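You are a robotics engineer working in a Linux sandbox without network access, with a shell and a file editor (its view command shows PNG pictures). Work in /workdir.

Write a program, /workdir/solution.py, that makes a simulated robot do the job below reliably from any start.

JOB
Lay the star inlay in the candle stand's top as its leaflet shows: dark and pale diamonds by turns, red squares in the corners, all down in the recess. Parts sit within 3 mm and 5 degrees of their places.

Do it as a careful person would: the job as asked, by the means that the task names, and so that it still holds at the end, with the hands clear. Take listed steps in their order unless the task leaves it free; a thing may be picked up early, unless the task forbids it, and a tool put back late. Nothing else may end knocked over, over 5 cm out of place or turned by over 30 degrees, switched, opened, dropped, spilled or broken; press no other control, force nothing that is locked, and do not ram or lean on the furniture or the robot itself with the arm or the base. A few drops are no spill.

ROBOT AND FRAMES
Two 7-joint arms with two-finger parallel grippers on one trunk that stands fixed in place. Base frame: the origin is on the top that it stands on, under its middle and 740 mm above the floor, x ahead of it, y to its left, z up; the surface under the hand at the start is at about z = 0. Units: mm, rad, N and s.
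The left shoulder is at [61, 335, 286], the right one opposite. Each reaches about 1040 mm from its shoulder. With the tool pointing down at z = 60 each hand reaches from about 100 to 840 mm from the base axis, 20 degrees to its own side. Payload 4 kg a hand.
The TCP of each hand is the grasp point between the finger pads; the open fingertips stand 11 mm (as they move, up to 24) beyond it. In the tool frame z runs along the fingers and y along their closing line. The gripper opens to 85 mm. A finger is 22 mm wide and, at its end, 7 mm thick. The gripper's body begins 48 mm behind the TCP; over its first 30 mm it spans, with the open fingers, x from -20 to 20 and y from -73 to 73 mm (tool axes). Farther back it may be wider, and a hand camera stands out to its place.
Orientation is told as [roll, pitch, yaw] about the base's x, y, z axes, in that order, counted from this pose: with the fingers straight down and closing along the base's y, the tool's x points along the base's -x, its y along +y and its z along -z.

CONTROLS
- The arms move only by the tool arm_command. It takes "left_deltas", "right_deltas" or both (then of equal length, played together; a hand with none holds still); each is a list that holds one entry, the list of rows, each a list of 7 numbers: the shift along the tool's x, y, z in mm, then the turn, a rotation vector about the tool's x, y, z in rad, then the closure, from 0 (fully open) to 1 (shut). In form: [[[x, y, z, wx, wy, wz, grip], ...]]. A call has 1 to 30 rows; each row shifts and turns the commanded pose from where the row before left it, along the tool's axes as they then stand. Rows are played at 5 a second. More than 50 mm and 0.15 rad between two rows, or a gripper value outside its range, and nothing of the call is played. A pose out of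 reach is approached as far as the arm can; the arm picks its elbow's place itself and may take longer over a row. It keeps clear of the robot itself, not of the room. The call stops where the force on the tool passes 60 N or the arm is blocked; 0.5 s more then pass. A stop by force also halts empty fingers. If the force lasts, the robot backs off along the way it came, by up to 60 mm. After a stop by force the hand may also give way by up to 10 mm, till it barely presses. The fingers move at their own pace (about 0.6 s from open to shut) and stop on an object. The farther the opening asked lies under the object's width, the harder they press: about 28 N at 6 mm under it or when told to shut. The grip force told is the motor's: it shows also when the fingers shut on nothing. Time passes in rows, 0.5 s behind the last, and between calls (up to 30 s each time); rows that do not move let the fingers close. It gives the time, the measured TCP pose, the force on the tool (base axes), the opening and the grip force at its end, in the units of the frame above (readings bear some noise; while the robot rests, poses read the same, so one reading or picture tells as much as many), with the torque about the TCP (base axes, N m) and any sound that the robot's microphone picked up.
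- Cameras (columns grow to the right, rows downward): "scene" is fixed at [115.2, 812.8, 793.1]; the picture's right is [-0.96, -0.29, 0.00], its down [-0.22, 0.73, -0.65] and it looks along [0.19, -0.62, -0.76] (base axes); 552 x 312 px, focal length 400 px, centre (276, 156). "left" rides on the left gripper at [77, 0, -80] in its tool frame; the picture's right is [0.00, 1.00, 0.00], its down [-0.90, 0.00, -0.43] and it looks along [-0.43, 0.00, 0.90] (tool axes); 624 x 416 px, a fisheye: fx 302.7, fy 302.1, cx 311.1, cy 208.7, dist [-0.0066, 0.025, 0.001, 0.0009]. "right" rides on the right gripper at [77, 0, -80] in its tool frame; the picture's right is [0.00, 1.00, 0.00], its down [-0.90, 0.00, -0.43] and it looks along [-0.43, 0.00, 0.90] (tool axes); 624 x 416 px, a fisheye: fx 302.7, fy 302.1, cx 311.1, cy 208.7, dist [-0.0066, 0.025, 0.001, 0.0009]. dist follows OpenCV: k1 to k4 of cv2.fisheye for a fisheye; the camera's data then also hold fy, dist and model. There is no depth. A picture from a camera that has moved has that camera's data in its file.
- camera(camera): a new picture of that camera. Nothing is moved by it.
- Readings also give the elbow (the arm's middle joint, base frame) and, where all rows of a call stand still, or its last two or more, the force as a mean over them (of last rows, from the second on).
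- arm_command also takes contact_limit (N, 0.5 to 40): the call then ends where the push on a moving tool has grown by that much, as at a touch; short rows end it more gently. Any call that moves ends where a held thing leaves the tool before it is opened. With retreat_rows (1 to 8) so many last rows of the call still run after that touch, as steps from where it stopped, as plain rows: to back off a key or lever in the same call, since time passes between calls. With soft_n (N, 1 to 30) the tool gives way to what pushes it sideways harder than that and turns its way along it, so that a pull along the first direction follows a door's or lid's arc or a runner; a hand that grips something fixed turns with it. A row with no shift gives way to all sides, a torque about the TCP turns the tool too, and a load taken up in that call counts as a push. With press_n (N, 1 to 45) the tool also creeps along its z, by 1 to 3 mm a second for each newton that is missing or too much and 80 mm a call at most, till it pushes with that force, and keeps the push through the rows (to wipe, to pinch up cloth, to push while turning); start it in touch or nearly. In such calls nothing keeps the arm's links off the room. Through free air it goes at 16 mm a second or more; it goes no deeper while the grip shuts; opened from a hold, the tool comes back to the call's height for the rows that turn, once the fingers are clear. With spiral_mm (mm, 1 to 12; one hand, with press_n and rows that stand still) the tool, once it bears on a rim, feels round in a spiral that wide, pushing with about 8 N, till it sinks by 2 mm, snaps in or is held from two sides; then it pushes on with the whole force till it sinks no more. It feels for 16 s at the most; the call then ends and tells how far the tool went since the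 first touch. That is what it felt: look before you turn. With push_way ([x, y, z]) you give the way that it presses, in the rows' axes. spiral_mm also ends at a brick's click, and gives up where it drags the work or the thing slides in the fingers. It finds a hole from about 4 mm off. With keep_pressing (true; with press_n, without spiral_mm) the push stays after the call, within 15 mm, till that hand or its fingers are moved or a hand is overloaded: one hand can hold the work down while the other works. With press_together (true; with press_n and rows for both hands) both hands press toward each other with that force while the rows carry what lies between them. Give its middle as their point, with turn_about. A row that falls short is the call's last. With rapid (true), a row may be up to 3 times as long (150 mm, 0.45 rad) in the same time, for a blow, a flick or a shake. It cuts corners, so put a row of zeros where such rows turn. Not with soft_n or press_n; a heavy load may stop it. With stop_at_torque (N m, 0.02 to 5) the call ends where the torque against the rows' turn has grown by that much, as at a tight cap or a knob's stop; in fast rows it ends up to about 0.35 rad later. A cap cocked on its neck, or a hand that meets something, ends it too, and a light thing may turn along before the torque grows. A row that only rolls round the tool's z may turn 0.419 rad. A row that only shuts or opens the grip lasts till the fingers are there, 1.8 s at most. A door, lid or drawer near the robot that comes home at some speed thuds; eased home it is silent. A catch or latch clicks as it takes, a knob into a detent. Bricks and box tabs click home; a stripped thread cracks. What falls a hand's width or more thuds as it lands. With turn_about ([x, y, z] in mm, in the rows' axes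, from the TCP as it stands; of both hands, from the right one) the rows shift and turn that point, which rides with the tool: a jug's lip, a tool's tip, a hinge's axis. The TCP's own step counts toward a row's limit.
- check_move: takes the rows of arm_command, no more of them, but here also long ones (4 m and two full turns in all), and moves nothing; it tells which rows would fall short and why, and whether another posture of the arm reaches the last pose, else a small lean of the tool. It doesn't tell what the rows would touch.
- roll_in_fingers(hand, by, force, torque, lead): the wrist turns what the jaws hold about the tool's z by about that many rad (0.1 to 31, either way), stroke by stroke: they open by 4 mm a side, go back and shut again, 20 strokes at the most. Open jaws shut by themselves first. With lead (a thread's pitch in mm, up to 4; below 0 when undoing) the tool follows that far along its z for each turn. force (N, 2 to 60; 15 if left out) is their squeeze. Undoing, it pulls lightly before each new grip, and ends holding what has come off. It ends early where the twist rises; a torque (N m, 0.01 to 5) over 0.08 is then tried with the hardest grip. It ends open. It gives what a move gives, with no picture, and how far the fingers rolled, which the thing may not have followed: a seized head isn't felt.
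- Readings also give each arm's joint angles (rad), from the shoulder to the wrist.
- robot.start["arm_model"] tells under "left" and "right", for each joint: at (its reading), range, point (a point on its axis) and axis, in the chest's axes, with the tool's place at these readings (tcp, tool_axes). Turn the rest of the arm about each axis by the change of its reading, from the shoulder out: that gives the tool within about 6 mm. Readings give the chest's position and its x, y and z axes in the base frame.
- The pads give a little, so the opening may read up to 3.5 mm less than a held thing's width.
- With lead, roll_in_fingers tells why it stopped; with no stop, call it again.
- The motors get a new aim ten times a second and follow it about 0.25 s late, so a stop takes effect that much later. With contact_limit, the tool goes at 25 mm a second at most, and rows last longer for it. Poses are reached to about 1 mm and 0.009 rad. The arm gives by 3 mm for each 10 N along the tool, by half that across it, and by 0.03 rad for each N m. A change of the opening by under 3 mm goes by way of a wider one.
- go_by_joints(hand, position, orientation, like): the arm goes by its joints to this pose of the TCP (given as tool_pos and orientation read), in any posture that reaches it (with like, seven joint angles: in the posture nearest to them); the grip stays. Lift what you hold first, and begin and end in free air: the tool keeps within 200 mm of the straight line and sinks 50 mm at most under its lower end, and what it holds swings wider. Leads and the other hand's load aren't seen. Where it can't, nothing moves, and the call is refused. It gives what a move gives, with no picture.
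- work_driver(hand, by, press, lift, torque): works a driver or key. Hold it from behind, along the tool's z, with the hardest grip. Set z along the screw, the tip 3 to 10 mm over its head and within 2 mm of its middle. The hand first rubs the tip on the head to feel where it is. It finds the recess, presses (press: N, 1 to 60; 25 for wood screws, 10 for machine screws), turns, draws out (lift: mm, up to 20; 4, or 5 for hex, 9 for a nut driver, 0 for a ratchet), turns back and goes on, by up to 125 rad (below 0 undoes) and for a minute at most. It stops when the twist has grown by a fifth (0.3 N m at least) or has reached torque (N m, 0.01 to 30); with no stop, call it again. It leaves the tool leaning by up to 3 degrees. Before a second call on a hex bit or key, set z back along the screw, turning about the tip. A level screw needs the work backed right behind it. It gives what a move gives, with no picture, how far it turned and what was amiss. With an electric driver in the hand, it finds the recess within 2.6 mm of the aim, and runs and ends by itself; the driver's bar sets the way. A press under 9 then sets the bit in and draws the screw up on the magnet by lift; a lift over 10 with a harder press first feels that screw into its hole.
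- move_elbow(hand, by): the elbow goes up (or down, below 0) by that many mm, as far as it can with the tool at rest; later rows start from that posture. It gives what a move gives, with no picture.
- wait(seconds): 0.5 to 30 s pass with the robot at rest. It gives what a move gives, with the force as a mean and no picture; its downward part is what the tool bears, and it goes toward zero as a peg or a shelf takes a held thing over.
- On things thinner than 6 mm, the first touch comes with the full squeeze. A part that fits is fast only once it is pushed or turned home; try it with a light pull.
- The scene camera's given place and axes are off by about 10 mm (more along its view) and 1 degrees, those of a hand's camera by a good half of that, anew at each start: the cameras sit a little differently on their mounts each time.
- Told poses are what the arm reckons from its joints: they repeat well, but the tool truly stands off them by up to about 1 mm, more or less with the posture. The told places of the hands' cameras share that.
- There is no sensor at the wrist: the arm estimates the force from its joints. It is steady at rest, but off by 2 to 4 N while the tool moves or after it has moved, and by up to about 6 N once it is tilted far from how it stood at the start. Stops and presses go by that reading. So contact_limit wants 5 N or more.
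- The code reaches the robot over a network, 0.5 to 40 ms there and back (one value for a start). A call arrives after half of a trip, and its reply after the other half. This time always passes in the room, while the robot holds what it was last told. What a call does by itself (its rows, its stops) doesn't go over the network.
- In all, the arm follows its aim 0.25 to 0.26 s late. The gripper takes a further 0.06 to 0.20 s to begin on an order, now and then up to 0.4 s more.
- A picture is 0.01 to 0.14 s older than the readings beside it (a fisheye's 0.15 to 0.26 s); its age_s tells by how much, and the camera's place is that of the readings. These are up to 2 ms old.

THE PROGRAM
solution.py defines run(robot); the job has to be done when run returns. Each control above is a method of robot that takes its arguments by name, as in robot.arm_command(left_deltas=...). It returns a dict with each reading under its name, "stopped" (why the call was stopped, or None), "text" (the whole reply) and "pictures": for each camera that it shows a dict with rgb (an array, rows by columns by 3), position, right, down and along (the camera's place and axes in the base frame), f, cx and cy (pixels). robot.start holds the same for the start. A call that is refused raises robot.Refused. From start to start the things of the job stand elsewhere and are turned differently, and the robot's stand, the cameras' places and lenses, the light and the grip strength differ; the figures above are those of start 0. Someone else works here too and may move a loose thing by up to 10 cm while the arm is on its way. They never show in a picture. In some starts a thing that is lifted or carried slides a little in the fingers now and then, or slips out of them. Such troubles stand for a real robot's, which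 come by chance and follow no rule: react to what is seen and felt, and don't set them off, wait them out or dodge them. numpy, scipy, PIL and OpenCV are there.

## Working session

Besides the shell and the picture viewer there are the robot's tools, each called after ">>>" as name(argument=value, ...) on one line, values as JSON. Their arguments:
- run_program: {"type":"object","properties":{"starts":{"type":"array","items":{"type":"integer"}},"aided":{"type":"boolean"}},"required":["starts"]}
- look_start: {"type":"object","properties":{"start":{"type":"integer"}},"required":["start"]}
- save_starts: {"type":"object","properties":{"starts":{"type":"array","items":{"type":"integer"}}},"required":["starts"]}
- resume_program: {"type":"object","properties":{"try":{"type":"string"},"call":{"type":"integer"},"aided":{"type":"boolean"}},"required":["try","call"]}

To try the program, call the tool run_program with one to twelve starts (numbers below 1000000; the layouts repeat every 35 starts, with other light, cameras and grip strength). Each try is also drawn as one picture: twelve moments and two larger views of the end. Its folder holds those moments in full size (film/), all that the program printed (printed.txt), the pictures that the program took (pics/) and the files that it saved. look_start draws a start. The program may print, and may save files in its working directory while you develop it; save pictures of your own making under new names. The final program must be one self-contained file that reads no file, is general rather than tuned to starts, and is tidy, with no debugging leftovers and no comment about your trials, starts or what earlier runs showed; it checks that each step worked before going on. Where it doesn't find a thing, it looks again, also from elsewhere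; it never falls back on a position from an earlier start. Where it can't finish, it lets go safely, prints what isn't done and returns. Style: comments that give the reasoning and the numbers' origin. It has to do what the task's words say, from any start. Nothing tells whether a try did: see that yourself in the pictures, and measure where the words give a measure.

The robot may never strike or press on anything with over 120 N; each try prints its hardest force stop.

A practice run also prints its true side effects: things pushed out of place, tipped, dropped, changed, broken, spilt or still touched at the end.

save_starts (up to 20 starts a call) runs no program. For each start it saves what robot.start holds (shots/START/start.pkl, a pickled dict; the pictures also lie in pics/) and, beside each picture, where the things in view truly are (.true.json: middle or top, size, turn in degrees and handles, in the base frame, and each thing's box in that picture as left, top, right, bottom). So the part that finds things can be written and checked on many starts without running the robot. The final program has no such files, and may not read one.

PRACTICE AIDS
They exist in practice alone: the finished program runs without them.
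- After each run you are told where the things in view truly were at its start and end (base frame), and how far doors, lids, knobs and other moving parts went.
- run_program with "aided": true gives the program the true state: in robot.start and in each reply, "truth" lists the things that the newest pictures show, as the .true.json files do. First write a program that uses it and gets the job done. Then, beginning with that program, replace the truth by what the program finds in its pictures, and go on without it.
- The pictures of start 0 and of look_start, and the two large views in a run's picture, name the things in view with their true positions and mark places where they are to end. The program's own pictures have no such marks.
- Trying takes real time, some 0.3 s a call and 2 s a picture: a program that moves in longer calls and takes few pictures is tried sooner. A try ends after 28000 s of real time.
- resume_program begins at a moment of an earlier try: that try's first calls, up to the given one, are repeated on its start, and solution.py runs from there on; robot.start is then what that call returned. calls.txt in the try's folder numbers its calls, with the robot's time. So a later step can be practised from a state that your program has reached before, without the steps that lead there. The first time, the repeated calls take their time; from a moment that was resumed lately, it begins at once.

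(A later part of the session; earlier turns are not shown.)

```bash
cd /workdir && cat dev/src/c_arm.py dev/src/d_hand.py dev/src/e_room.py dev/src/f_grips.py
```

```text
# --------------------------------------------------------------------------------------
# The arms' shape. The robot keeps clear of itself but not of the room, and parts lie close
# to its feet, so postures and ways are chosen here. All of it works on stacks of postures.
# --------------------------------------------------------------------------------------

def about(axis, angles):
    """The rotations by these angles about one unit axis."""
    K = np.cross(np.eye(3), axis)
    angles = np.asarray(angles, float)[..., None, None]
    return np.eye(3) + np.sin(angles) * K + (1 - np.cos(angles)) * (K @ K)


def about_z_y(first, second):
    return about(UP, first) @ about((0, 1, 0), second)


def z_y_z_angles(R, small):
    """R as turns about z, y and z; of the two answers, the one whose angle number `small`
    stays within a quarter turn."""
    angles = np.stack([np.arctan2(R[:, 1, 2], R[:, 0, 2]), np.arccos(np.clip(R[:, 2, 2], -1, 1)),
                       np.arctan2(R[:, 2, 1], -R[:, 2, 0])], 1)
    other = wrap(angles * (1, -1, 1) + (np.pi, 0, np.pi))
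    return np.where(np.abs(angles[:, [small]]) > np.pi / 2, other, angles)


def hand_balls(opening):
    """Balls (x, y, z, radius; tool frame) round the fingers, knuckles, body and cameras."""
    balls = [(0, 0, -70, 36), (0, 0, -118, 41), (-34, 0, -95, 25), (48, 0, -92, 26),
             (78, 0, -92, 26), (0, 0, -165, 42), (0, 0, -210, 42), (0, 0, -255, 46)]
    for side in (-1, 1):
        balls += [(0, side * (opening / 2 + 5), fingertip(opening) - 13, 13),
                  (0, side * (opening / 2 + 10), -14, 17), (0, side * (opening / 5 + 36), -34, 18),
                  (0, side * 48, -62, 23), (50, side * 26, -147, 27)]
    return np.array(balls, float)


class Chain:
    """One arm's joints, from the robot's own model of it."""

    def __init__(self, model, chest):
        self.low, self.high = np.array(model["range"]).T
        self.points = carry(chest, model["point"])
        self.axes = unit(np.array(model["axis"]) @ chest[:3, :3].T)
        # The model is told in the start posture. Turned back to all joints at zero, the arm
        # stands straight up, and its axes lie along z and y by turns.
        back = self.frames(-np.array([model["at"]]))[0]
        self.points = np.array([carry(T, p) for T, p in zip(back, self.points)])
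        self.axes = np.array([T[:3, :3] @ a for T, a in zip(back, self.axes)])
        tool_axes = Rotation.from_matrix(np.array(model["tool_axes"]).T).as_matrix()
        self.tool = back[6] @ chest @ pose(model["tcp"], tool_axes)
        self.signs = np.sign(self.axes[:, 1] + self.axes[:, 2])
        self.shoulder = np.r_[self.points[0, :2], self.points[1, 2]]
        self.upper, self.fore, self.hand = np.diff(np.r_[self.points[[1, 3, 5], 2], self.tool[2, 3]])

    def frames(self, q):
        """For each posture and joint, how the link behind that joint has moved."""
        T, frames = np.eye(4), []
        for axis, point, angles in zip(self.axes, self.points, q.T):
            motion = np.tile(np.eye(4), (len(q), 1, 1))
            motion[:, :3, :3] = about(axis, angles)
            motion[:, :3, 3] = point - motion[:, :3, :3] @ point
            T = T @ motion
            frames.append(T)
        return np.stack(frames, 1)

    def tool_pose(self, q):
        return self.frames(np.atleast_2d(q))[:, 6] @ self.tool

    def layout(self, q):
        """The tool poses, the joints' points, and the Jacobians (turns count 300 mm a rad)."""
        frames = self.frames(q)
        tool = frames[:, 6] @ self.tool
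        axes = np.einsum("njab,jb->nja", frames[..., :3, :3], self.axes)
        points = np.einsum("njab,jb->nja", frames[..., :3, :3], self.points) + frames[..., :3, 3]
        J = np.concatenate([np.cross(axes, tool[:, None, :3, 3] - points), 300 * axes], 2)
        return tool, points, J.transpose(0, 2, 1)

    def solve(self, targets, swivels):
        """Postures for tool poses, with the elbow swivelled out of its highest place by these
        angles, and what each costs: infinite out of reach, high near stops and singularities."""
        reach = targets[:, :3, 3] - self.hand * targets[:, :3, 2] - self.shoulder
        span = length(reach)
        bend = np.arccos(np.clip((span ** 2 - self.upper ** 2 - self.fore ** 2)
                                 / (2 * self.upper * self.fore), -1, 0.99))
        lean = np.arctan2(self.fore * np.sin(bend), self.upper + self.fore * np.cos(bend))
        upper = (about_z_y(np.arctan2(reach[:, 1], reach[:, 0]), np.arccos(reach[:, 2] / span))
                 @ about_z_y(swivels, -lean))
        fore = upper @ about((0, 1, 0), bend)
        wrist = fore.transpose(0, 2, 1) @ targets[:, :3, :3] @ self.tool[:3, :3].T
        q = np.c_[z_y_z_angles(upper, 2), bend, z_y_z_angles(wrist, 0)] * self.signs
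        # That ideal arm lacks the links' few mm of offset; Newton steps take them up.
        for _ in range(4):
            tool, _, J = self.layout(q)
            twist = np.cross(tool[:, :3, :3], targets[:, :3, :3], axis=1).sum(2) / 2
            miss = np.c_[targets[:, :3, 3] - tool[:, :3, 3], 300 * twist]
            stiffness = J @ J.transpose(0, 2, 1)
            q += (J.transpose(0, 2, 1)
                  @ np.linalg.solve(stiffness + 50 * np.eye(6), miss[..., None]))[..., 0]
        q = wrap(q)
        spare = np.minimum(q - self.low, self.high - q)
        weakest = np.sqrt(np.abs(np.linalg.eigvalsh(stiffness)[:, 0]))      # mm a rad
        cost = (swivels ** 2 + 0.2 * q[:, 4] ** 2 + (np.maximum(0, 1 - weakest / 110) * 2.5) ** 2
                + ((np.maximum(0, 1 - spare / (0.3, 0.3, 0.3, 0.15, 0.3, 0.3, 0.45)) * 2) ** 2).sum(1))
        return q, np.where((length(miss) < 1.5) & (spare.min(1) > 0.03), cost, np.inf)

    def balls(self, q, opening):
        """The middles and radii of balls round the hand and, after them, the links."""
        tool, points, _ = self.layout(q)
        hand = hand_balls(opening)
        middles = [np.einsum("nab,kb->nka", tool[:, :3, :3], hand[:, :3]) + tool[:, None, :3, 3]]
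        for near, far, shares in ((5, 3, np.linspace(0, 1, 6)), (3, 1, np.linspace(0.15, 0.6, 4))):
            middles.append(points[:, [near]] + shares[:, None] * (points[:, [far]] - points[:, [near]]))
        return np.concatenate(middles, 1), np.r_[hand[:, 3], np.full(10, 54.0)]


# --------------------------------------------------------------------------------------
# Moving one hand
# --------------------------------------------------------------------------------------

class Trouble(Exception):
    """A step did not work out; the job looks again and goes on from what it then sees."""


FULL_OPENING = 85.0
TOUCH = 6.0                 # N; the force reading wanders by up to 4 N while the tool moves
HOP = np.array([0.5, 0.4, 0.5, 0.5, 0.9, 0.6, 1.7])     # rad; go_by_joints takes these straight


class Hand:
    """One arm with its gripper and camera. Rows count from the commanded pose, the aim."""

    def __init__(self, robot, side):
        self.robot, self.side, self.reading = robot, side, robot.start
        chest = pose(robot.start["chest position"], np.array(robot.start["chest axes"]).T)
        self.chain = Chain(robot.start["arm_model"][side], chest)
        picture = robot.start["pictures"][side]
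        self.lens = Lens(picture, inverse(self.pose) @ told_camera_pose(picture))
        self.aim, self.closure = self.pose, 1 - min(self.opening / FULL_OPENING, 1)
        self.calibrated = self.settled = False

    @property
    def pose(self):
        axes = Rotation.from_euler("xyz", self.reading[self.side + "_orientation"]).as_matrix()
        return pose(self.reading[self.side + "_tool_pos"], axes @ TOOL_DOWN)

    @property
    def joints(self):
        return np.array(self.reading[self.side + "_joint angles"])

    @property
    def opening(self):
        return self.reading[self.side + "_width"]

    def play(self, steps, **options):
        """Plays rows; True if they all ran. After a stop the aim is where the tool stands."""
        rows = [[*map(float, step), float(self.closure)] for step in steps]
        for first in range(0, len(rows), 30):
            self.reading = self.robot.arm_command(
                **{self.side + "_deltas": [rows[first:first + 30]]}, **options)
            self.settled = not np.any(steps[-2:])
            if self.reading["stopped"]:
                self.aim, self.settled = self.pose, False
                return False
        return True

    def glide(self, *targets, pace=20.0, feel=False, rest=False):
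        """Goes in straight lines through the targets, pace mm a row; with feel, only till
        it touches something. With rest it then stands still long enough for a picture."""
        steps = []
        for target in targets:
            whole = step_between(self.aim, target)
            count = int(np.ceil(max(length(whole[:3]) / pace, length(whole[3:]) / 0.1, 0.5)))
            for row in range(count):
                steps.append(np.r_[turn(-whole[3:] * row / count) @ whole[:3], whole[3:]] / count)
            self.aim = target
        steps += [np.zeros(6)] * (3 * rest)
        return self.play(steps, **({"contact_limit": TOUCH} if feel else {}))

    def open_to(self, opening):
        self.closure = np.clip(1 - opening / FULL_OPENING, 0, 1)
        self.play([np.zeros(6)])
        # Now and then the gripper begins late, so the fingers get time till they stand still.
        for _ in range(4):
            before = self.opening
            if abs(before - opening) < 1.5:
                break
            self.play([np.zeros(6)] * 2)
            if abs(self.opening - before) < 0.5:
                break

    def follow(self, postures):
        """Goes by the joints through these postures, in hops short enough to be straight."""
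        start = self.joints
        for goal in postures:
            count = int(np.ceil(max((np.abs(goal - start) / HOP).max(), 0.5)))
            for q in np.linspace(start, goal, count + 1)[1:]:
                self.hop(q)
            start = goal

    def hop(self, q):
        target = self.chain.tool_pose(q)[0]
        angles = Rotation.from_matrix(target[:3, :3] @ TOOL_DOWN).as_euler("xyz")
        try:
            self.reading = self.robot.go_by_joints(hand=self.side, position=target[:3, 3].tolist(),
                                                   orientation=angles.tolist(), like=q.tolist())
        except self.robot.Refused as refusal:
            raise Trouble(f"the {self.side} arm refused a move: {refusal}")
        self.aim, self.settled = target, False
        if self.reading["stopped"]:
            self.aim = self.pose
            raise Trouble(f"the {self.side} arm was stopped: {self.reading['stopped']}")

    def look(self):
        """A picture from this hand. It lags the readings, so the hand has to be at rest."""
        if not self.settled:
            self.play([np.zeros(6)] * 2)
        picture = self.robot.camera(camera=self.side)["pictures"][self.side]
        return View(picture, self.lens, self.opening)


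# --------------------------------------------------------------------------------------
# Keeping clear of the room
# --------------------------------------------------------------------------------------

TALLEST = 330.0             # the leaflets stand 265 high, the furniture beside the bench 320
FARTHEST = 740.0            # the bench ends 680 to 730 ahead, and a wall stands behind it
OVER_WORK = 50.0            # clears a part that lies on laid ones (45), yet a fall is short


def rod(start, end, radius):
    """Balls that fill a rod."""
    middles = np.linspace(start, end, int(length(np.subtract(end, start)) / (0.6 * radius)) + 2)
    return np.c_[middles, np.full(len(middles), radius)]


def gaps(middles, radii, balls):
    """The least gap between each stack of balls and a set of standing ones."""
    squares = ((middles ** 2).sum(-1)[..., None] - 2 * middles @ balls[:, :3].T
               + (balls[:, :3] ** 2).sum(1))
    return ((np.sqrt(np.abs(squares)) - balls[:, 3]).min(-1) - radii).min(-1)


class Room:
    """A floor plan with the height up to which something may stand in each cell. A line of
    sight that ends on the bare bench or on the work passes through free air, and all the
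    rest counts as taken; so the leaflet and the furniture need not be recognised."""

    CELL = 5.0
    CORNER = np.array([-300.0, -1100.0])
    LEVELS = (0.0, 20.0, 45.0, 80.0, 130.0, 200.0)

    def __init__(self, hands):
        self.hands = hands
        self.xy = self.CORNER + self.CELL * np.moveaxis(np.mgrid[:250, :450], 0, -1)
        # The robot's middle post, with its foot and its plate.
        self.post = np.vstack([rod((0, 0, 0), (0, 0, 70), 57), rod((-85, 0, 92), (62, 0, 92), 42),
                               rod((0, 0, 110), (-90, 0, 400), 28)])
        self.forget()

    def forget(self):
        self.height = np.full(self.xy.shape[:2], TALLEST)
        self.layers = None

    def at_level(self, z):
        return np.dstack([self.xy, np.full(self.xy.shape[:2], z)])

    def carve(self, view, top, parts):
        """Takes in a picture. Gives the cells that lie in its frame, seen steeply enough to
        tell a part, and those that it shows to be bare or work."""
        bare = likeness(view.tone, "bench") > 0.5
        if top is not None:
            round_top = view.covered([(block(260, 260, 1), raised(top, -RIM_HEIGHT))])
            bare |= (likeness(view.tone, "pad") > 0.5) & round_top
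            bare |= view.covered([(TOP, top)] + parts)
        hand = view.covered(view.hand)
        # Closing bridges the blurred rims of parts and the bench's scratches; opening then
        # drops chance specks of the bench's colour on other things.
        bare = cv2.morphologyEx(np.uint8(bare & ~hand), cv2.MORPH_CLOSE, np.ones((7, 7)))
        bare = np.float32(cv2.morphologyEx(bare, cv2.MORPH_OPEN, np.ones((7, 7))))
        eye = view.camera[:3, 3]
        away = length(self.xy - eye[:2])
        for level in self.LEVELS[::-1]:
            pixels = view.project(self.at_level(level))
            framed = view.in_frame(pixels) & (away < 1.8 * (eye[2] - level))
            free = framed & (view.sample(bare, pixels) > 0.9)
            self.height[free & (self.height > level)] = level
        self.layers = None
        return framed & (view.sample(np.float32(hand), pixels) == 0) & (away < 0.9 * eye[2]), free

    def clearance(self, points):
        """How far points lie from all that may stand on the bench; below zero inside it."""
        if self.layers is None:
            self.layers = []
            for level, upto in zip(self.LEVELS, self.LEVELS[1:] + (TALLEST,)):
                taken = cv2.morphologyEx(np.uint8(self.height > level), cv2.MORPH_OPEN, np.ones((3, 3)))
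                outside, inside = (cv2.distanceTransform(m, cv2.DIST_L2, 5) for m in (1 - taken, taken))
                self.layers.append((upto, self.CELL * np.clip(outside - inside, -100, 100)))
        cells = np.round((points[..., :2] - self.CORNER) / self.CELL).astype(int)
        i, j = np.moveaxis(np.clip(cells, 0, np.array(self.height.shape) - 1), -1, 0)
        least = np.inf
        for upto, distances in self.layers:
            beside, above = distances[i, j], points[..., 2] - upto
            least = np.minimum(least, np.hypot(np.maximum(beside, 0), np.maximum(above, 0))
                               + np.minimum(np.maximum(beside, above), 0))
        return least

    def risk(self, hand, q, opening):
        """What postures cost for their nearness to things. The wall and the robot's own parts
        are known, so touching them is ruled out. Unseen room may well be empty; it is only dear."""
        middles, radii = hand.chain.balls(q, opening)
        own = len(hand_balls(opening))
        standing = [self.post]
        for each in self.hands:
            shoulder = each.chain.shoulder
            column = np.vstack([rod(shoulder * (1, 1, 0), shoulder, 47), np.r_[shoulder, 62]])
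            if each is hand:
                gap = gaps(middles[:, :own], radii[:own], column)
                continue
            theirs, their_radii = each.chain.balls(each.joints[None], FULL_OPENING)
            standing += [column, np.c_[theirs[0], their_radii]]
        gap = np.minimum(gap, gaps(middles, radii, np.vstack(standing)))
        upper_arm = length(middles[:, :own, None] - middles[:, None, -3:]) - radii[-1]
        gap = np.minimum(gap, (upper_arm.min(2) - radii[:own]).min(1))
        gap = np.minimum(gap, FARTHEST + 20 - (middles[..., 0] + radii).max(1))
        # The robot's columns and post are in the plan too, but less exactly.
        free = self.clearance(middles) - radii
        for foot in [np.zeros(2)] + [each.chain.shoulder[:2] for each in self.hands]:
            free[length(middles[..., :2] - foot) < 85 + radii] = np.inf
        return (np.where(gap < 4, np.inf, (np.maximum(0, 30 - gap) / 18) ** 2)
                + (np.maximum(0, 12 - free.min(1)) / 14) ** 2)

    def postures(self, hand, targets, opening):
        """For each tool pose its best posture, with that one's cost and swivel."""
        swivels = np.radians([0, 12, -12, 25, -25, 40, -40, 60, -60])
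        q, cost = hand.chain.solve(np.repeat(targets, len(swivels), 0), np.tile(swivels, len(targets)))
        fine = np.isfinite(cost)
        if fine.any():
            cost[fine] += self.risk(hand, q[fine], opening)
        choice = cost.reshape(len(targets), -1).argmin(1)
        best = choice + len(swivels) * np.arange(len(targets))
        return q[best], cost[best], swivels[choice]

    def legs(self, hand, starts, goals, opening, lowest):
        """The worst risk on each straight joint move, and its cost all told."""
        shares = np.linspace(0, 1, 20)[:, None]
        q = (starts[:, None] + shares * (goals - starts)[:, None]).reshape(-1, 7)
        tool = hand.chain.tool_pose(q)
        tips = (tool[:, :3, 3] + 24 * tool[:, :3, 2]).reshape(-1, len(shares), 3)
        risk = np.minimum(self.risk(hand, q, opening), 1000).reshape(-1, len(shares))
        risk += (np.maximum(0, lowest - tips[..., 2]) / 3) ** 2
        travel = length(np.diff(tips, axis=1)).sum(1)
        return risk.max(1), (risk.max(1) + risk.mean(1) * travel / 150 + travel / 300
                             + np.abs(goals - starts).max(1) / 3)

    def way(self, hand, start, goal, opening, lowest, depth=2):
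        """The postures to go through to the goal, with the fingertips above lowest: straight,
        or by the cheapest of a grid of detours."""
        ends = np.array([start, goal])
        worst, cost = self.legs(hand, ends[:1], ends[1:], opening, lowest)
        unavoidable = self.legs(hand, ends, ends, opening, lowest)[0].max()
        if worst[0] < unavoidable + 0.5:
            return [goal]
        if depth:
            along = hand.chain.tool_pose(start + np.array([[0.05], [0.5], [0.95]]) * (goal - start))
            offsets = itertools.product((0, -100, 100), (0, -100, 100), (0, 25, 110, 300))
            vias = np.concatenate([pose(offset) @ along for offset in offsets])
            q, own, _ = self.postures(hand, vias, opening)
            q, own = q[np.isfinite(own)], own[np.isfinite(own)]
            if len(q):
                total = 0.2 * own + sum(self.legs(hand, *np.broadcast_arrays(*pair), opening, lowest)[1]
                                        for pair in ((start, q), (q, goal)))
                if total.min() < cost[0]:
                    via = q[total.argmin()]
                    return (self.way(hand, start, via, opening, lowest, depth - 1)
                            + self.way(hand, via, goal, opening, lowest, depth - 1))
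        if worst[0] > unavoidable + 12:
            raise Trouble(f"the {hand.side} arm has no free way")
        return [goal]

    def travel(self, hand, goal, hanging=0.0):
        """Takes the hand to a posture, with a load that hangs so far beyond its fingertips."""
        hand.follow(self.way(hand, hand.joints, goal, hand.opening, OVER_WORK + hanging))


# --------------------------------------------------------------------------------------
# Gripping a part by two opposite sides
# --------------------------------------------------------------------------------------

APPROACH_PLAY = 11.0        # the fingers come down this much wider than the part
RELEASE_PLAY = 6.0          # and let go by this much; a change under 3 would swing wider
# A laid part stands 8 over the rim, which the fingertips must clear. A pale diamond has
# neighbours on both pairs of sides, so it falls the last bit: as far as it is gripped deep.
LAYING_DEPTH = {"red": 7.0, "dark": 7.0, "pale": 5.5}
MOVING_DEPTH = 9.5
SHALLOW_DEPTH = 5.0


def finger_points(opening):
    """Points (tool frame) on the ends of both fingers: 22 x 7 pads, then their holders."""
    tip, half = fingertip(opening), opening / 2
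    points = [(x, half + y, tip - z) for x in np.linspace(-11, 11, 9) for y in (0, 7) for z in (0, 5)]
    points += [(x, half + y, tip - z) for x in (-11, 11) for y in (0, 3.5, 7) for z in (0, 10, 15, 21)]
    points += [(x, half + 15, tip - z) for x in (-12, 0, 12) for z in (12, 22)]
    return np.vstack([points, np.array(points) * (1, -1, 1)])


def in_poses(poses, points):
    """The points as carried by each of a stack of poses."""
    return np.einsum("nab,kb->nka", poses[:, :3, :3], points) + poses[:, None, :3, 3]


def gap_to_work(points, top, bodies):
    """How far points are from the bench, the top and these parts, at the least."""
    local = carry(inverse(top), points)
    rim = np.maximum(np.maximum(TOP.outside(local), inside_recess(local)), local[..., 2])
    floor = np.maximum(TOP.outside(local), local[..., 2] + RECESS_DEPTH)
    gap = np.minimum(np.minimum(rim, floor), points[..., 2])
    middle = points.reshape(-1, 3).mean(0)
    reach = length(points - middle).max() + 60
    for shape, T in bodies:
        if length(T[:3, 3] - middle) < reach:
            local = carry(inverse(T), points)
            gap = np.minimum(gap, np.maximum(shape.outside(local), local[..., 2]))
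    return gap


def pad_area(kind, grips):
    """How many square mm of the pads face each other across the part, for tool poses in its frame."""
    x, z = np.mgrid[-10.5:11, 0.5:20].reshape(2, -1)
    held = True
    for side in (-1, 1):
        pad = np.c_[x, np.full(len(x), side * (WIDTH[kind] / 2 - 0.5)), fingertip(WIDTH[kind]) - z]
        points = in_poses(grips, pad)
        held &= (SHAPE[kind].outside(points) < 0) & (np.abs(points[..., 2] + THICKNESS / 2) < THICKNESS / 2)
    return held.sum(1)


def hand_gap(tools, openings, top, bodies):
    """The hand's least gap to the work at these tool poses, over these openings."""
    fingers = np.vstack([finger_points(opening) for opening in openings])
    balls = hand_balls(max(openings))
    balls = balls[balls[:, 2] < -50]
    return np.minimum(gap_to_work(in_poses(tools, fingers), top, bodies).min(1),
                      (gap_to_work(in_poses(tools, balls[:, :3]), top, bodies) - balls[:, 3]).min(1) - 4)


def leaning_grip(closing, width, depth, tilt, shift):
    """The tool's pose in a part's frame. The tool may lean about its closing line, which
    keeps the pads flat on the sides and brings places near the arm's foot into reach, and
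    it may sit off the middle. depth is that of the fingertips' lower corners."""
    y = np.r_[closing, 0]
    upright = np.c_[np.cross(y, -UP), y, -UP]
    axes = upright @ turn((0, tilt, 0))
    tip = shift * upright[:, 0] - (depth - 11 * abs(np.sin(tilt))) * UP
    return pose(tip - fingertip(width) * axes[:, 2], axes)


def lean_cost(tilt):
    """A lean that lowers the camera gives it a flatter view, so it costs more."""
    return (5 if tilt < 0 else 2.5) * abs(tilt)


class Grips:
    """Ways to grip one kind of part: tool poses in its frame, and their costs."""

    def __init__(self, poses, costs, width, opening):
        self.poses, self.costs = np.array(poses), np.array(costs)
        self.width, self.opening = width, opening


def side_grips(kind, depth, tilts, shifts):
    ways = list(itertools.product(SHAPE[kind].normals, np.radians(tilts), shifts))
    poses = np.array([leaning_grip(n, WIDTH[kind], depth, tilt, shift) for n, tilt, shift in ways])
    area = pad_area(kind, poses)
    costs = [lean_cost(tilt) + (shift / 14) ** 2 for _, tilt, shift in ways] + 3 * np.maximum(0, 1 - area / 70)
    return Grips(poses[area >= 25], costs[area >= 25], WIDTH[kind], WIDTH[kind] + APPROACH_PLAY)


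def laying_grips(kind):
    """Grips to lay a part with. The shifts keep a dark diamond's inner finger off the square."""
    return side_grips(kind, LAYING_DEPTH[kind], (0, -10, 10, -18, 18, -26, 26, 34),
                      (0, 4, -4, 7.5, -7.5, 11, -11))


def moving_grips(kind):
    """Grips that only have to move a part out of an awkward place: deeper and leaning more,
    askew (the part turns as the fingers shut), shallow and narrow for one that lies among
    others in the recess and, for a diamond, from tip to tip."""
    tilts = (0, -15, 15, -28, 28, -38, 40, 52)
    straight = side_grips(kind, MOVING_DEPTH, tilts, (0, 6, -6))
    skews = (-0.2, 0.2, -0.39, 0.39)
    askew = Grips(np.concatenate([flat_pose(0, 0, 0, skew) @ straight.poses for skew in skews]),
                  np.concatenate([straight.costs + 1 + 3 * abs(skew) for skew in skews]),
                  straight.width, straight.opening + 12)
    shallow = side_grips(kind, SHALLOW_DEPTH, (0, -10, 10, -20, 20, 30), (0, 4, -4, 8, -8, 12, -12, 17, -17))
    kinds = [straight, askew, Grips(shallow.poses, shallow.costs + 1, shallow.width, shallow.width + RELEASE_PLAY)]
    if SHAPE[kind] is DIAMOND:
        ways = list(itertools.product(((1, 0), (-1, 0)), np.radians(tilts)))
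        kinds.append(Grips([leaning_grip(n, 2 * TIP, MOVING_DEPTH, tilt, 7 * np.sin(tilt)) for n, tilt in ways],
                           [3 + lean_cost(tilt) for _, tilt in ways], 2 * TIP, FULL_OPENING))
    return kinds


def backed_off(tools, by):
    """Tool poses raised by so much, along the tool's own line."""
    tools = np.array(tools)
    tools[..., :3, 3] += by * tools[..., :3, 2] / tools[..., 2:3, 2]
    return tools
```

```bash
cd /workdir && cat dev/src/g_work.py
```

```text
# --------------------------------------------------------------------------------------
# What is known of the top and the parts
# --------------------------------------------------------------------------------------

def slot_poses(angle, radius, yaw):
    return [flat_pose(0, 0, 0, angle + k * np.pi / 2) @ flat_pose(radius, 0, LAID, yaw) for k in range(4)]


# The leaflet's steps in their order, as places in the top's frame. Seen from above, the dark
# diamonds point 22.5 degrees counter-clockwise from the top's axes, the pale ones 67.5.
SLOTS = ([("red", T) for T in slot_poses(np.pi / 4, GRID * (1 + np.sqrt(0.5)), np.pi / 4)]
         + [("dark", T) for T in slot_poses(EIGHTH, GRID * np.cos(EIGHTH), 0)]
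         + [("pale", T) for T in slot_poses(3 * EIGHTH, GRID * np.cos(EIGHTH), 0)])

# The job allows 3 mm and 5 degrees; what is left is for the error in seeing.
IN_PLACE = 2.4
IN_LINE = np.radians(3.5)


def alike(T, kind):
    """The poses in which a part looks the same as at T."""
    return [T @ flat_pose(0, 0, 0, yaw) for yaw in np.arange(0, 6.2, SHAPE[kind].period)]


def nearest_alike(T, kind, to):
    return max(alike(T, kind), key=lambda each: each[:3, 0] @ to[:3, 0])


def sits_in(slot, T):
    """Whether a part at T (the top's frame) lies in this slot, down on the recess's floor.
    One that is caught on the rim has a corner 5 higher; half of that tells them apart."""
    kind, place = SLOTS[slot]
    miss = step_between(place, nearest_alike(T, kind, place))
    return (length(miss[:2]) < IN_PLACE and abs(miss[5]) < IN_LINE
            and carry(T, SHAPE[kind].vertices()[:4])[:, 2].max() < LAID + RECESS_DEPTH / 2)


def levelled(T, z):
    return flat_pose(*T[:2, 3], z, yaw_of(T))


def apart(A, B):
    return length((A - B)[:2, 3])


class Part:
    """A loose part. doubt is that of its place; misses counts the tries that it has cost."""

    def __init__(self, kind, T, doubt=np.inf, misses=0):
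        self.kind, self.T, self.doubt, self.misses = kind, T, doubt, misses


class Work:
    """The top's pose, the loose parts (base frame) and the laid ones (the top's frame)."""

    def __init__(self):
        self.top, self.loose, self.laid = None, [], {}

    def bodies(self, but=None):
        return ([(SHAPE[part.kind], part.T) for part in self.loose if part is not but]
                + [(SHAPE[SLOTS[slot][0]], self.top @ T) for slot, T in self.laid.items() if slot != but])

    def missing(self, kinds=SHAPE):
        known = [part.kind for part in self.loose] + [SLOTS[slot][0] for slot in self.laid]
        return [kind for kind in kinds if known.count(kind) < 4]

    def on_top(self, T, margin=0.0):
        return TOP.outside(carry(inverse(self.top), T[:3, 3])) < margin

    def find_top(self, view):
        """Looks for the top anywhere in the picture. True if it is found."""
        score, T = spot_top(view)
        if score < 0.12:
            return False
        # The star looks the same after a quarter turn, but the laid parts keep their numbers.
        if self.top is not None:
            T = nearest_alike(T, "red", self.top)
        before, self.top = self.top, T
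        for _ in range(2):
            fit = fit_top(view, self.top, (20, 20, 8, 0.02, 0.02, 0.1), self.bodies(),
                          [flat_spans(12, 0.12), flat_spans(3, 0.03)])
            self.top = fit.T
        if not fit.good(0.5, 4.0) or fit.count < 30:
            self.top = before
            return False
        return True

    def track_top(self, view):
        """Measures the top anew near where it was. True if it is seen there."""
        for searches in ([flat_spans(2, 0.01)], [flat_spans(12, 0.1), flat_spans(3, 0.02)]):
            fit = fit_top(view, levelled(self.top, RIM_HEIGHT), (5, 5, 1.0, 0.003, 0.003, 0.05), self.bodies(), searches)
            if fit.good(0.6) and fit.count >= 24:
                self.top = fit.T
                return True
        return False

    def track_laid(self, view):
        """Measures the laid parts anew, as each newcomer may nudge its neighbours."""
        for slot, T in self.laid.items():
            fit = fit_part([view], SLOTS[slot][0], self.top @ T, (0.4, 0.4, 0.02, 1e-3, 1e-3, 0.012),
                           self.bodies(but=slot), sunk=True)
            if fit.good(0.6):
                self.laid[slot] = inverse(self.top) @ fit.T

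    def check_slot(self, views, slot, expected):
        """Books a slot as filled or as open, by what the pictures show there. One picture can't
        tell a part's height, but one that isn't down seems to lie off its expected place."""
        kind, back = SLOTS[slot][0], inverse(self.top)
        others, flat = self.bodies(but=slot), self.top @ levelled(expected, LAID)
        colour = face_likeness(views, kind, flat, others)
        if colour is None:
            return slot in self.laid
        known = self.laid.pop(slot, None) is not None
        if colour < 0.6:
            return False
        down = fit_part(views, kind, flat, (1, 1, 0.02, 1e-3, 1e-3, 0.03), others, [flat_spans(1.5, 0.04)], True)
        if len(views) > 1:
            is_down = sits_in(slot, back @ fit_part(views, kind, down.T, (3, 3, 3, 0.1, 0.1, 0.03), others, (), True).T)
        else:
            is_down = apart(down.T, flat) < 1.6
        if is_down and down.good(0.4 if known or len(views) == 1 else 0.55) and sits_in(slot, back @ down.T):
            self.laid[slot] = back @ down.T
        return slot in self.laid

    def measure(self, view, part, reach=5.0):
        """Fits a loose part in one picture, at about the height and lean that it is known to have."""
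        sunk = self.on_top(part.T)
        others = self.bodies(but=part) + [(TOP, raised(self.top, -RECESS_DEPTH))] * (not sunk)
        return fit_part([view], part.kind, part.T, (8, 8, 0.1 if sunk else 1.0, 0.004, 0.004, 0.2), others,
                        [flat_spans(reach, 0.15), flat_spans(2, 0.04)], sunk)

    def notice(self, view):
        """Brings the list of parts that lie flat on the bench up to date with a picture."""
        for part in list(self.loose):
            # A part is gone from where its own colour would have to show, but the bench does.
            face = carry(part.T, 0.35 * SHAPE[part.kind].vertices()[:4])
            if apart(part.T, view.camera) < view.camera[2, 3] and view.sees(face).all():
                tone = view.sample(view.tone, view.project(face))
                if (likeness(tone, "bench") + likeness(tone, "pad")).min() > 0.5:
                    self.loose.remove(part)
        for kind, guess in spot_parts(view, self.top):
            if self.on_top(guess):
                continue
            known = next((part for part in self.loose if part.kind == kind and apart(part.T, guess) < 24), None)
            part = Part(kind, levelled(guess, THICKNESS))
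            self.loose = [each for each in self.loose if each is not known]
            fit = self.measure(view, part)
            if fit.good(0.65, 3.0):
                part.T, part.doubt = fit.T, fit.spread[:2].max()
                if known is None:
                    known = part
                elif part.doubt < known.doubt or apart(part.T, known.T) > 8:
                    known.T, known.doubt = nearest_alike(part.T, kind, known.T), part.doubt
            if known is not None:
                self.loose.append(known)

    def fit_fallen(self, views, kind, guess, eye):
        """Fits a part that was spotted from the eye and may have fallen in any way: into the
        recess, on the rim, on laid parts, aslant on any of these or against the top's side."""
        levels = RIM_HEIGHT + np.array([LAID, THICKNESS, LAID + THICKNESS, -4])
        searches = [flat_spans(6, 0.15), (0, 0, 4, 0.4, 0.25, 0), flat_spans(2, 0.05), (0, 0, 2, 0.15, 0.1, 0)]
        fits = []
        for z in levels:
            T = levelled(guess, z)
            T[:3, 3] = eye + (guess[:3, 3] - eye) * (eye[2] - z) / (eye[2] - guess[2, 3])
            fits.append(fit_part(views, kind, T, (8, 8, 6, 0.4, 0.4, 0.2), (), searches, sunk=True))
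        fit = max(fits, key=lambda fit: fit.count * fit.support)
        for z in levels[:3]:
            if np.abs(carry(fit.T, SHAPE[kind].vertices()[:4])[:, 2] - z).max() < 1.8:
                return fit_part(views, kind, levelled(fit.T, z), (2, 2, 0.02, 1e-3, 1e-3, 0.05), sunk=True)
        return fit

    def review(self, views):
        """Tells from pictures taken from several sides which slots are filled, and where parts
        lie loose on the top or against it."""
        before = [part for part in self.loose if self.on_top(part.T) or tilt_of(part.T) > 0.05]
        self.loose = [part for part in self.loose if part not in before]
        for view in views:
            self.notice(view)
        doubtful = [slot for slot in range(len(SLOTS))
                    if not self.check_slot(views, slot, self.laid.get(slot, SLOTS[slot][1]))]
        for view in views:
            for kind, guess in spot_parts(view, self.top, 0.4):
                known = [part.T for part in self.loose if part.kind == kind]
                known += [self.top @ T for slot, T in self.laid.items() if SLOTS[slot][0] == kind]
                if (not self.on_top(guess, 45) or kind not in self.missing()
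                        or any(apart(T, guess) < 12 for T in known)):
                    continue
                fit = self.fit_fallen(views, kind, guess, view.camera[:3, 3])
                if fit.good(0.55, 2.0) and not any(length((T - fit.T)[:3, 3]) < 8 for T in known):
                    misses = [part.misses for part in before if part.kind == kind]
                    self.loose.append(Part(kind, fit.T, 0.0, max(misses, default=0)))
        # A laid part may have been taken for missing because a loose one hides it, or for loose.
        for slot in doubtful:
            for part in self.loose:
                if part.kind == SLOTS[slot][0] and sits_in(slot, inverse(self.top) @ part.T):
                    self.laid[slot] = inverse(self.top) @ part.T
                    self.loose.remove(part)
                    break
            else:
                self.check_slot(views, slot, SLOTS[slot][1])

    def seat(self, slot):
        """Where in its slot a part is to go (the top's frame). The cells leave 0.6 mm between
        parts, less than the arm can be sure of. So squares go right into their corners and
        dark diamonds a little outward, which about doubles the play round the pale ones;
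        those go into the middle of the gap that is seen between their neighbours."""
        kind, place = SLOTS[slot]
        outward, wanted = {"red": (0.8, 0.2), "dark": (1.3, 0.35), "pale": (0.0, 1.6)}[kind]
        place = pose(outward * unit(place[:3, 3] * (1, 1, 0))) @ place
        outline = SHAPE[kind].outline(2, 0.15)[0]

        def misses(step):
            points = carry(place @ flat_pose(*step[:2], 0, step[2] / 30), outline)
            # A pale diamond falls past the wall unguided, so it keeps a bit farther from that.
            gap = inside_recess(points) - 0.25 * (kind == "pale")
            for other, T in self.laid.items():
                gap = np.minimum(gap, SHAPE[SLOTS[other][0]].outside(carry(inverse(T), points)))
            return np.r_[np.maximum(0, wanted - gap), 0.2 * step]

        step = optimize.least_squares(misses, np.zeros(3)).x
        return place @ flat_pose(*step[:2], 0, step[2] / 30)
```

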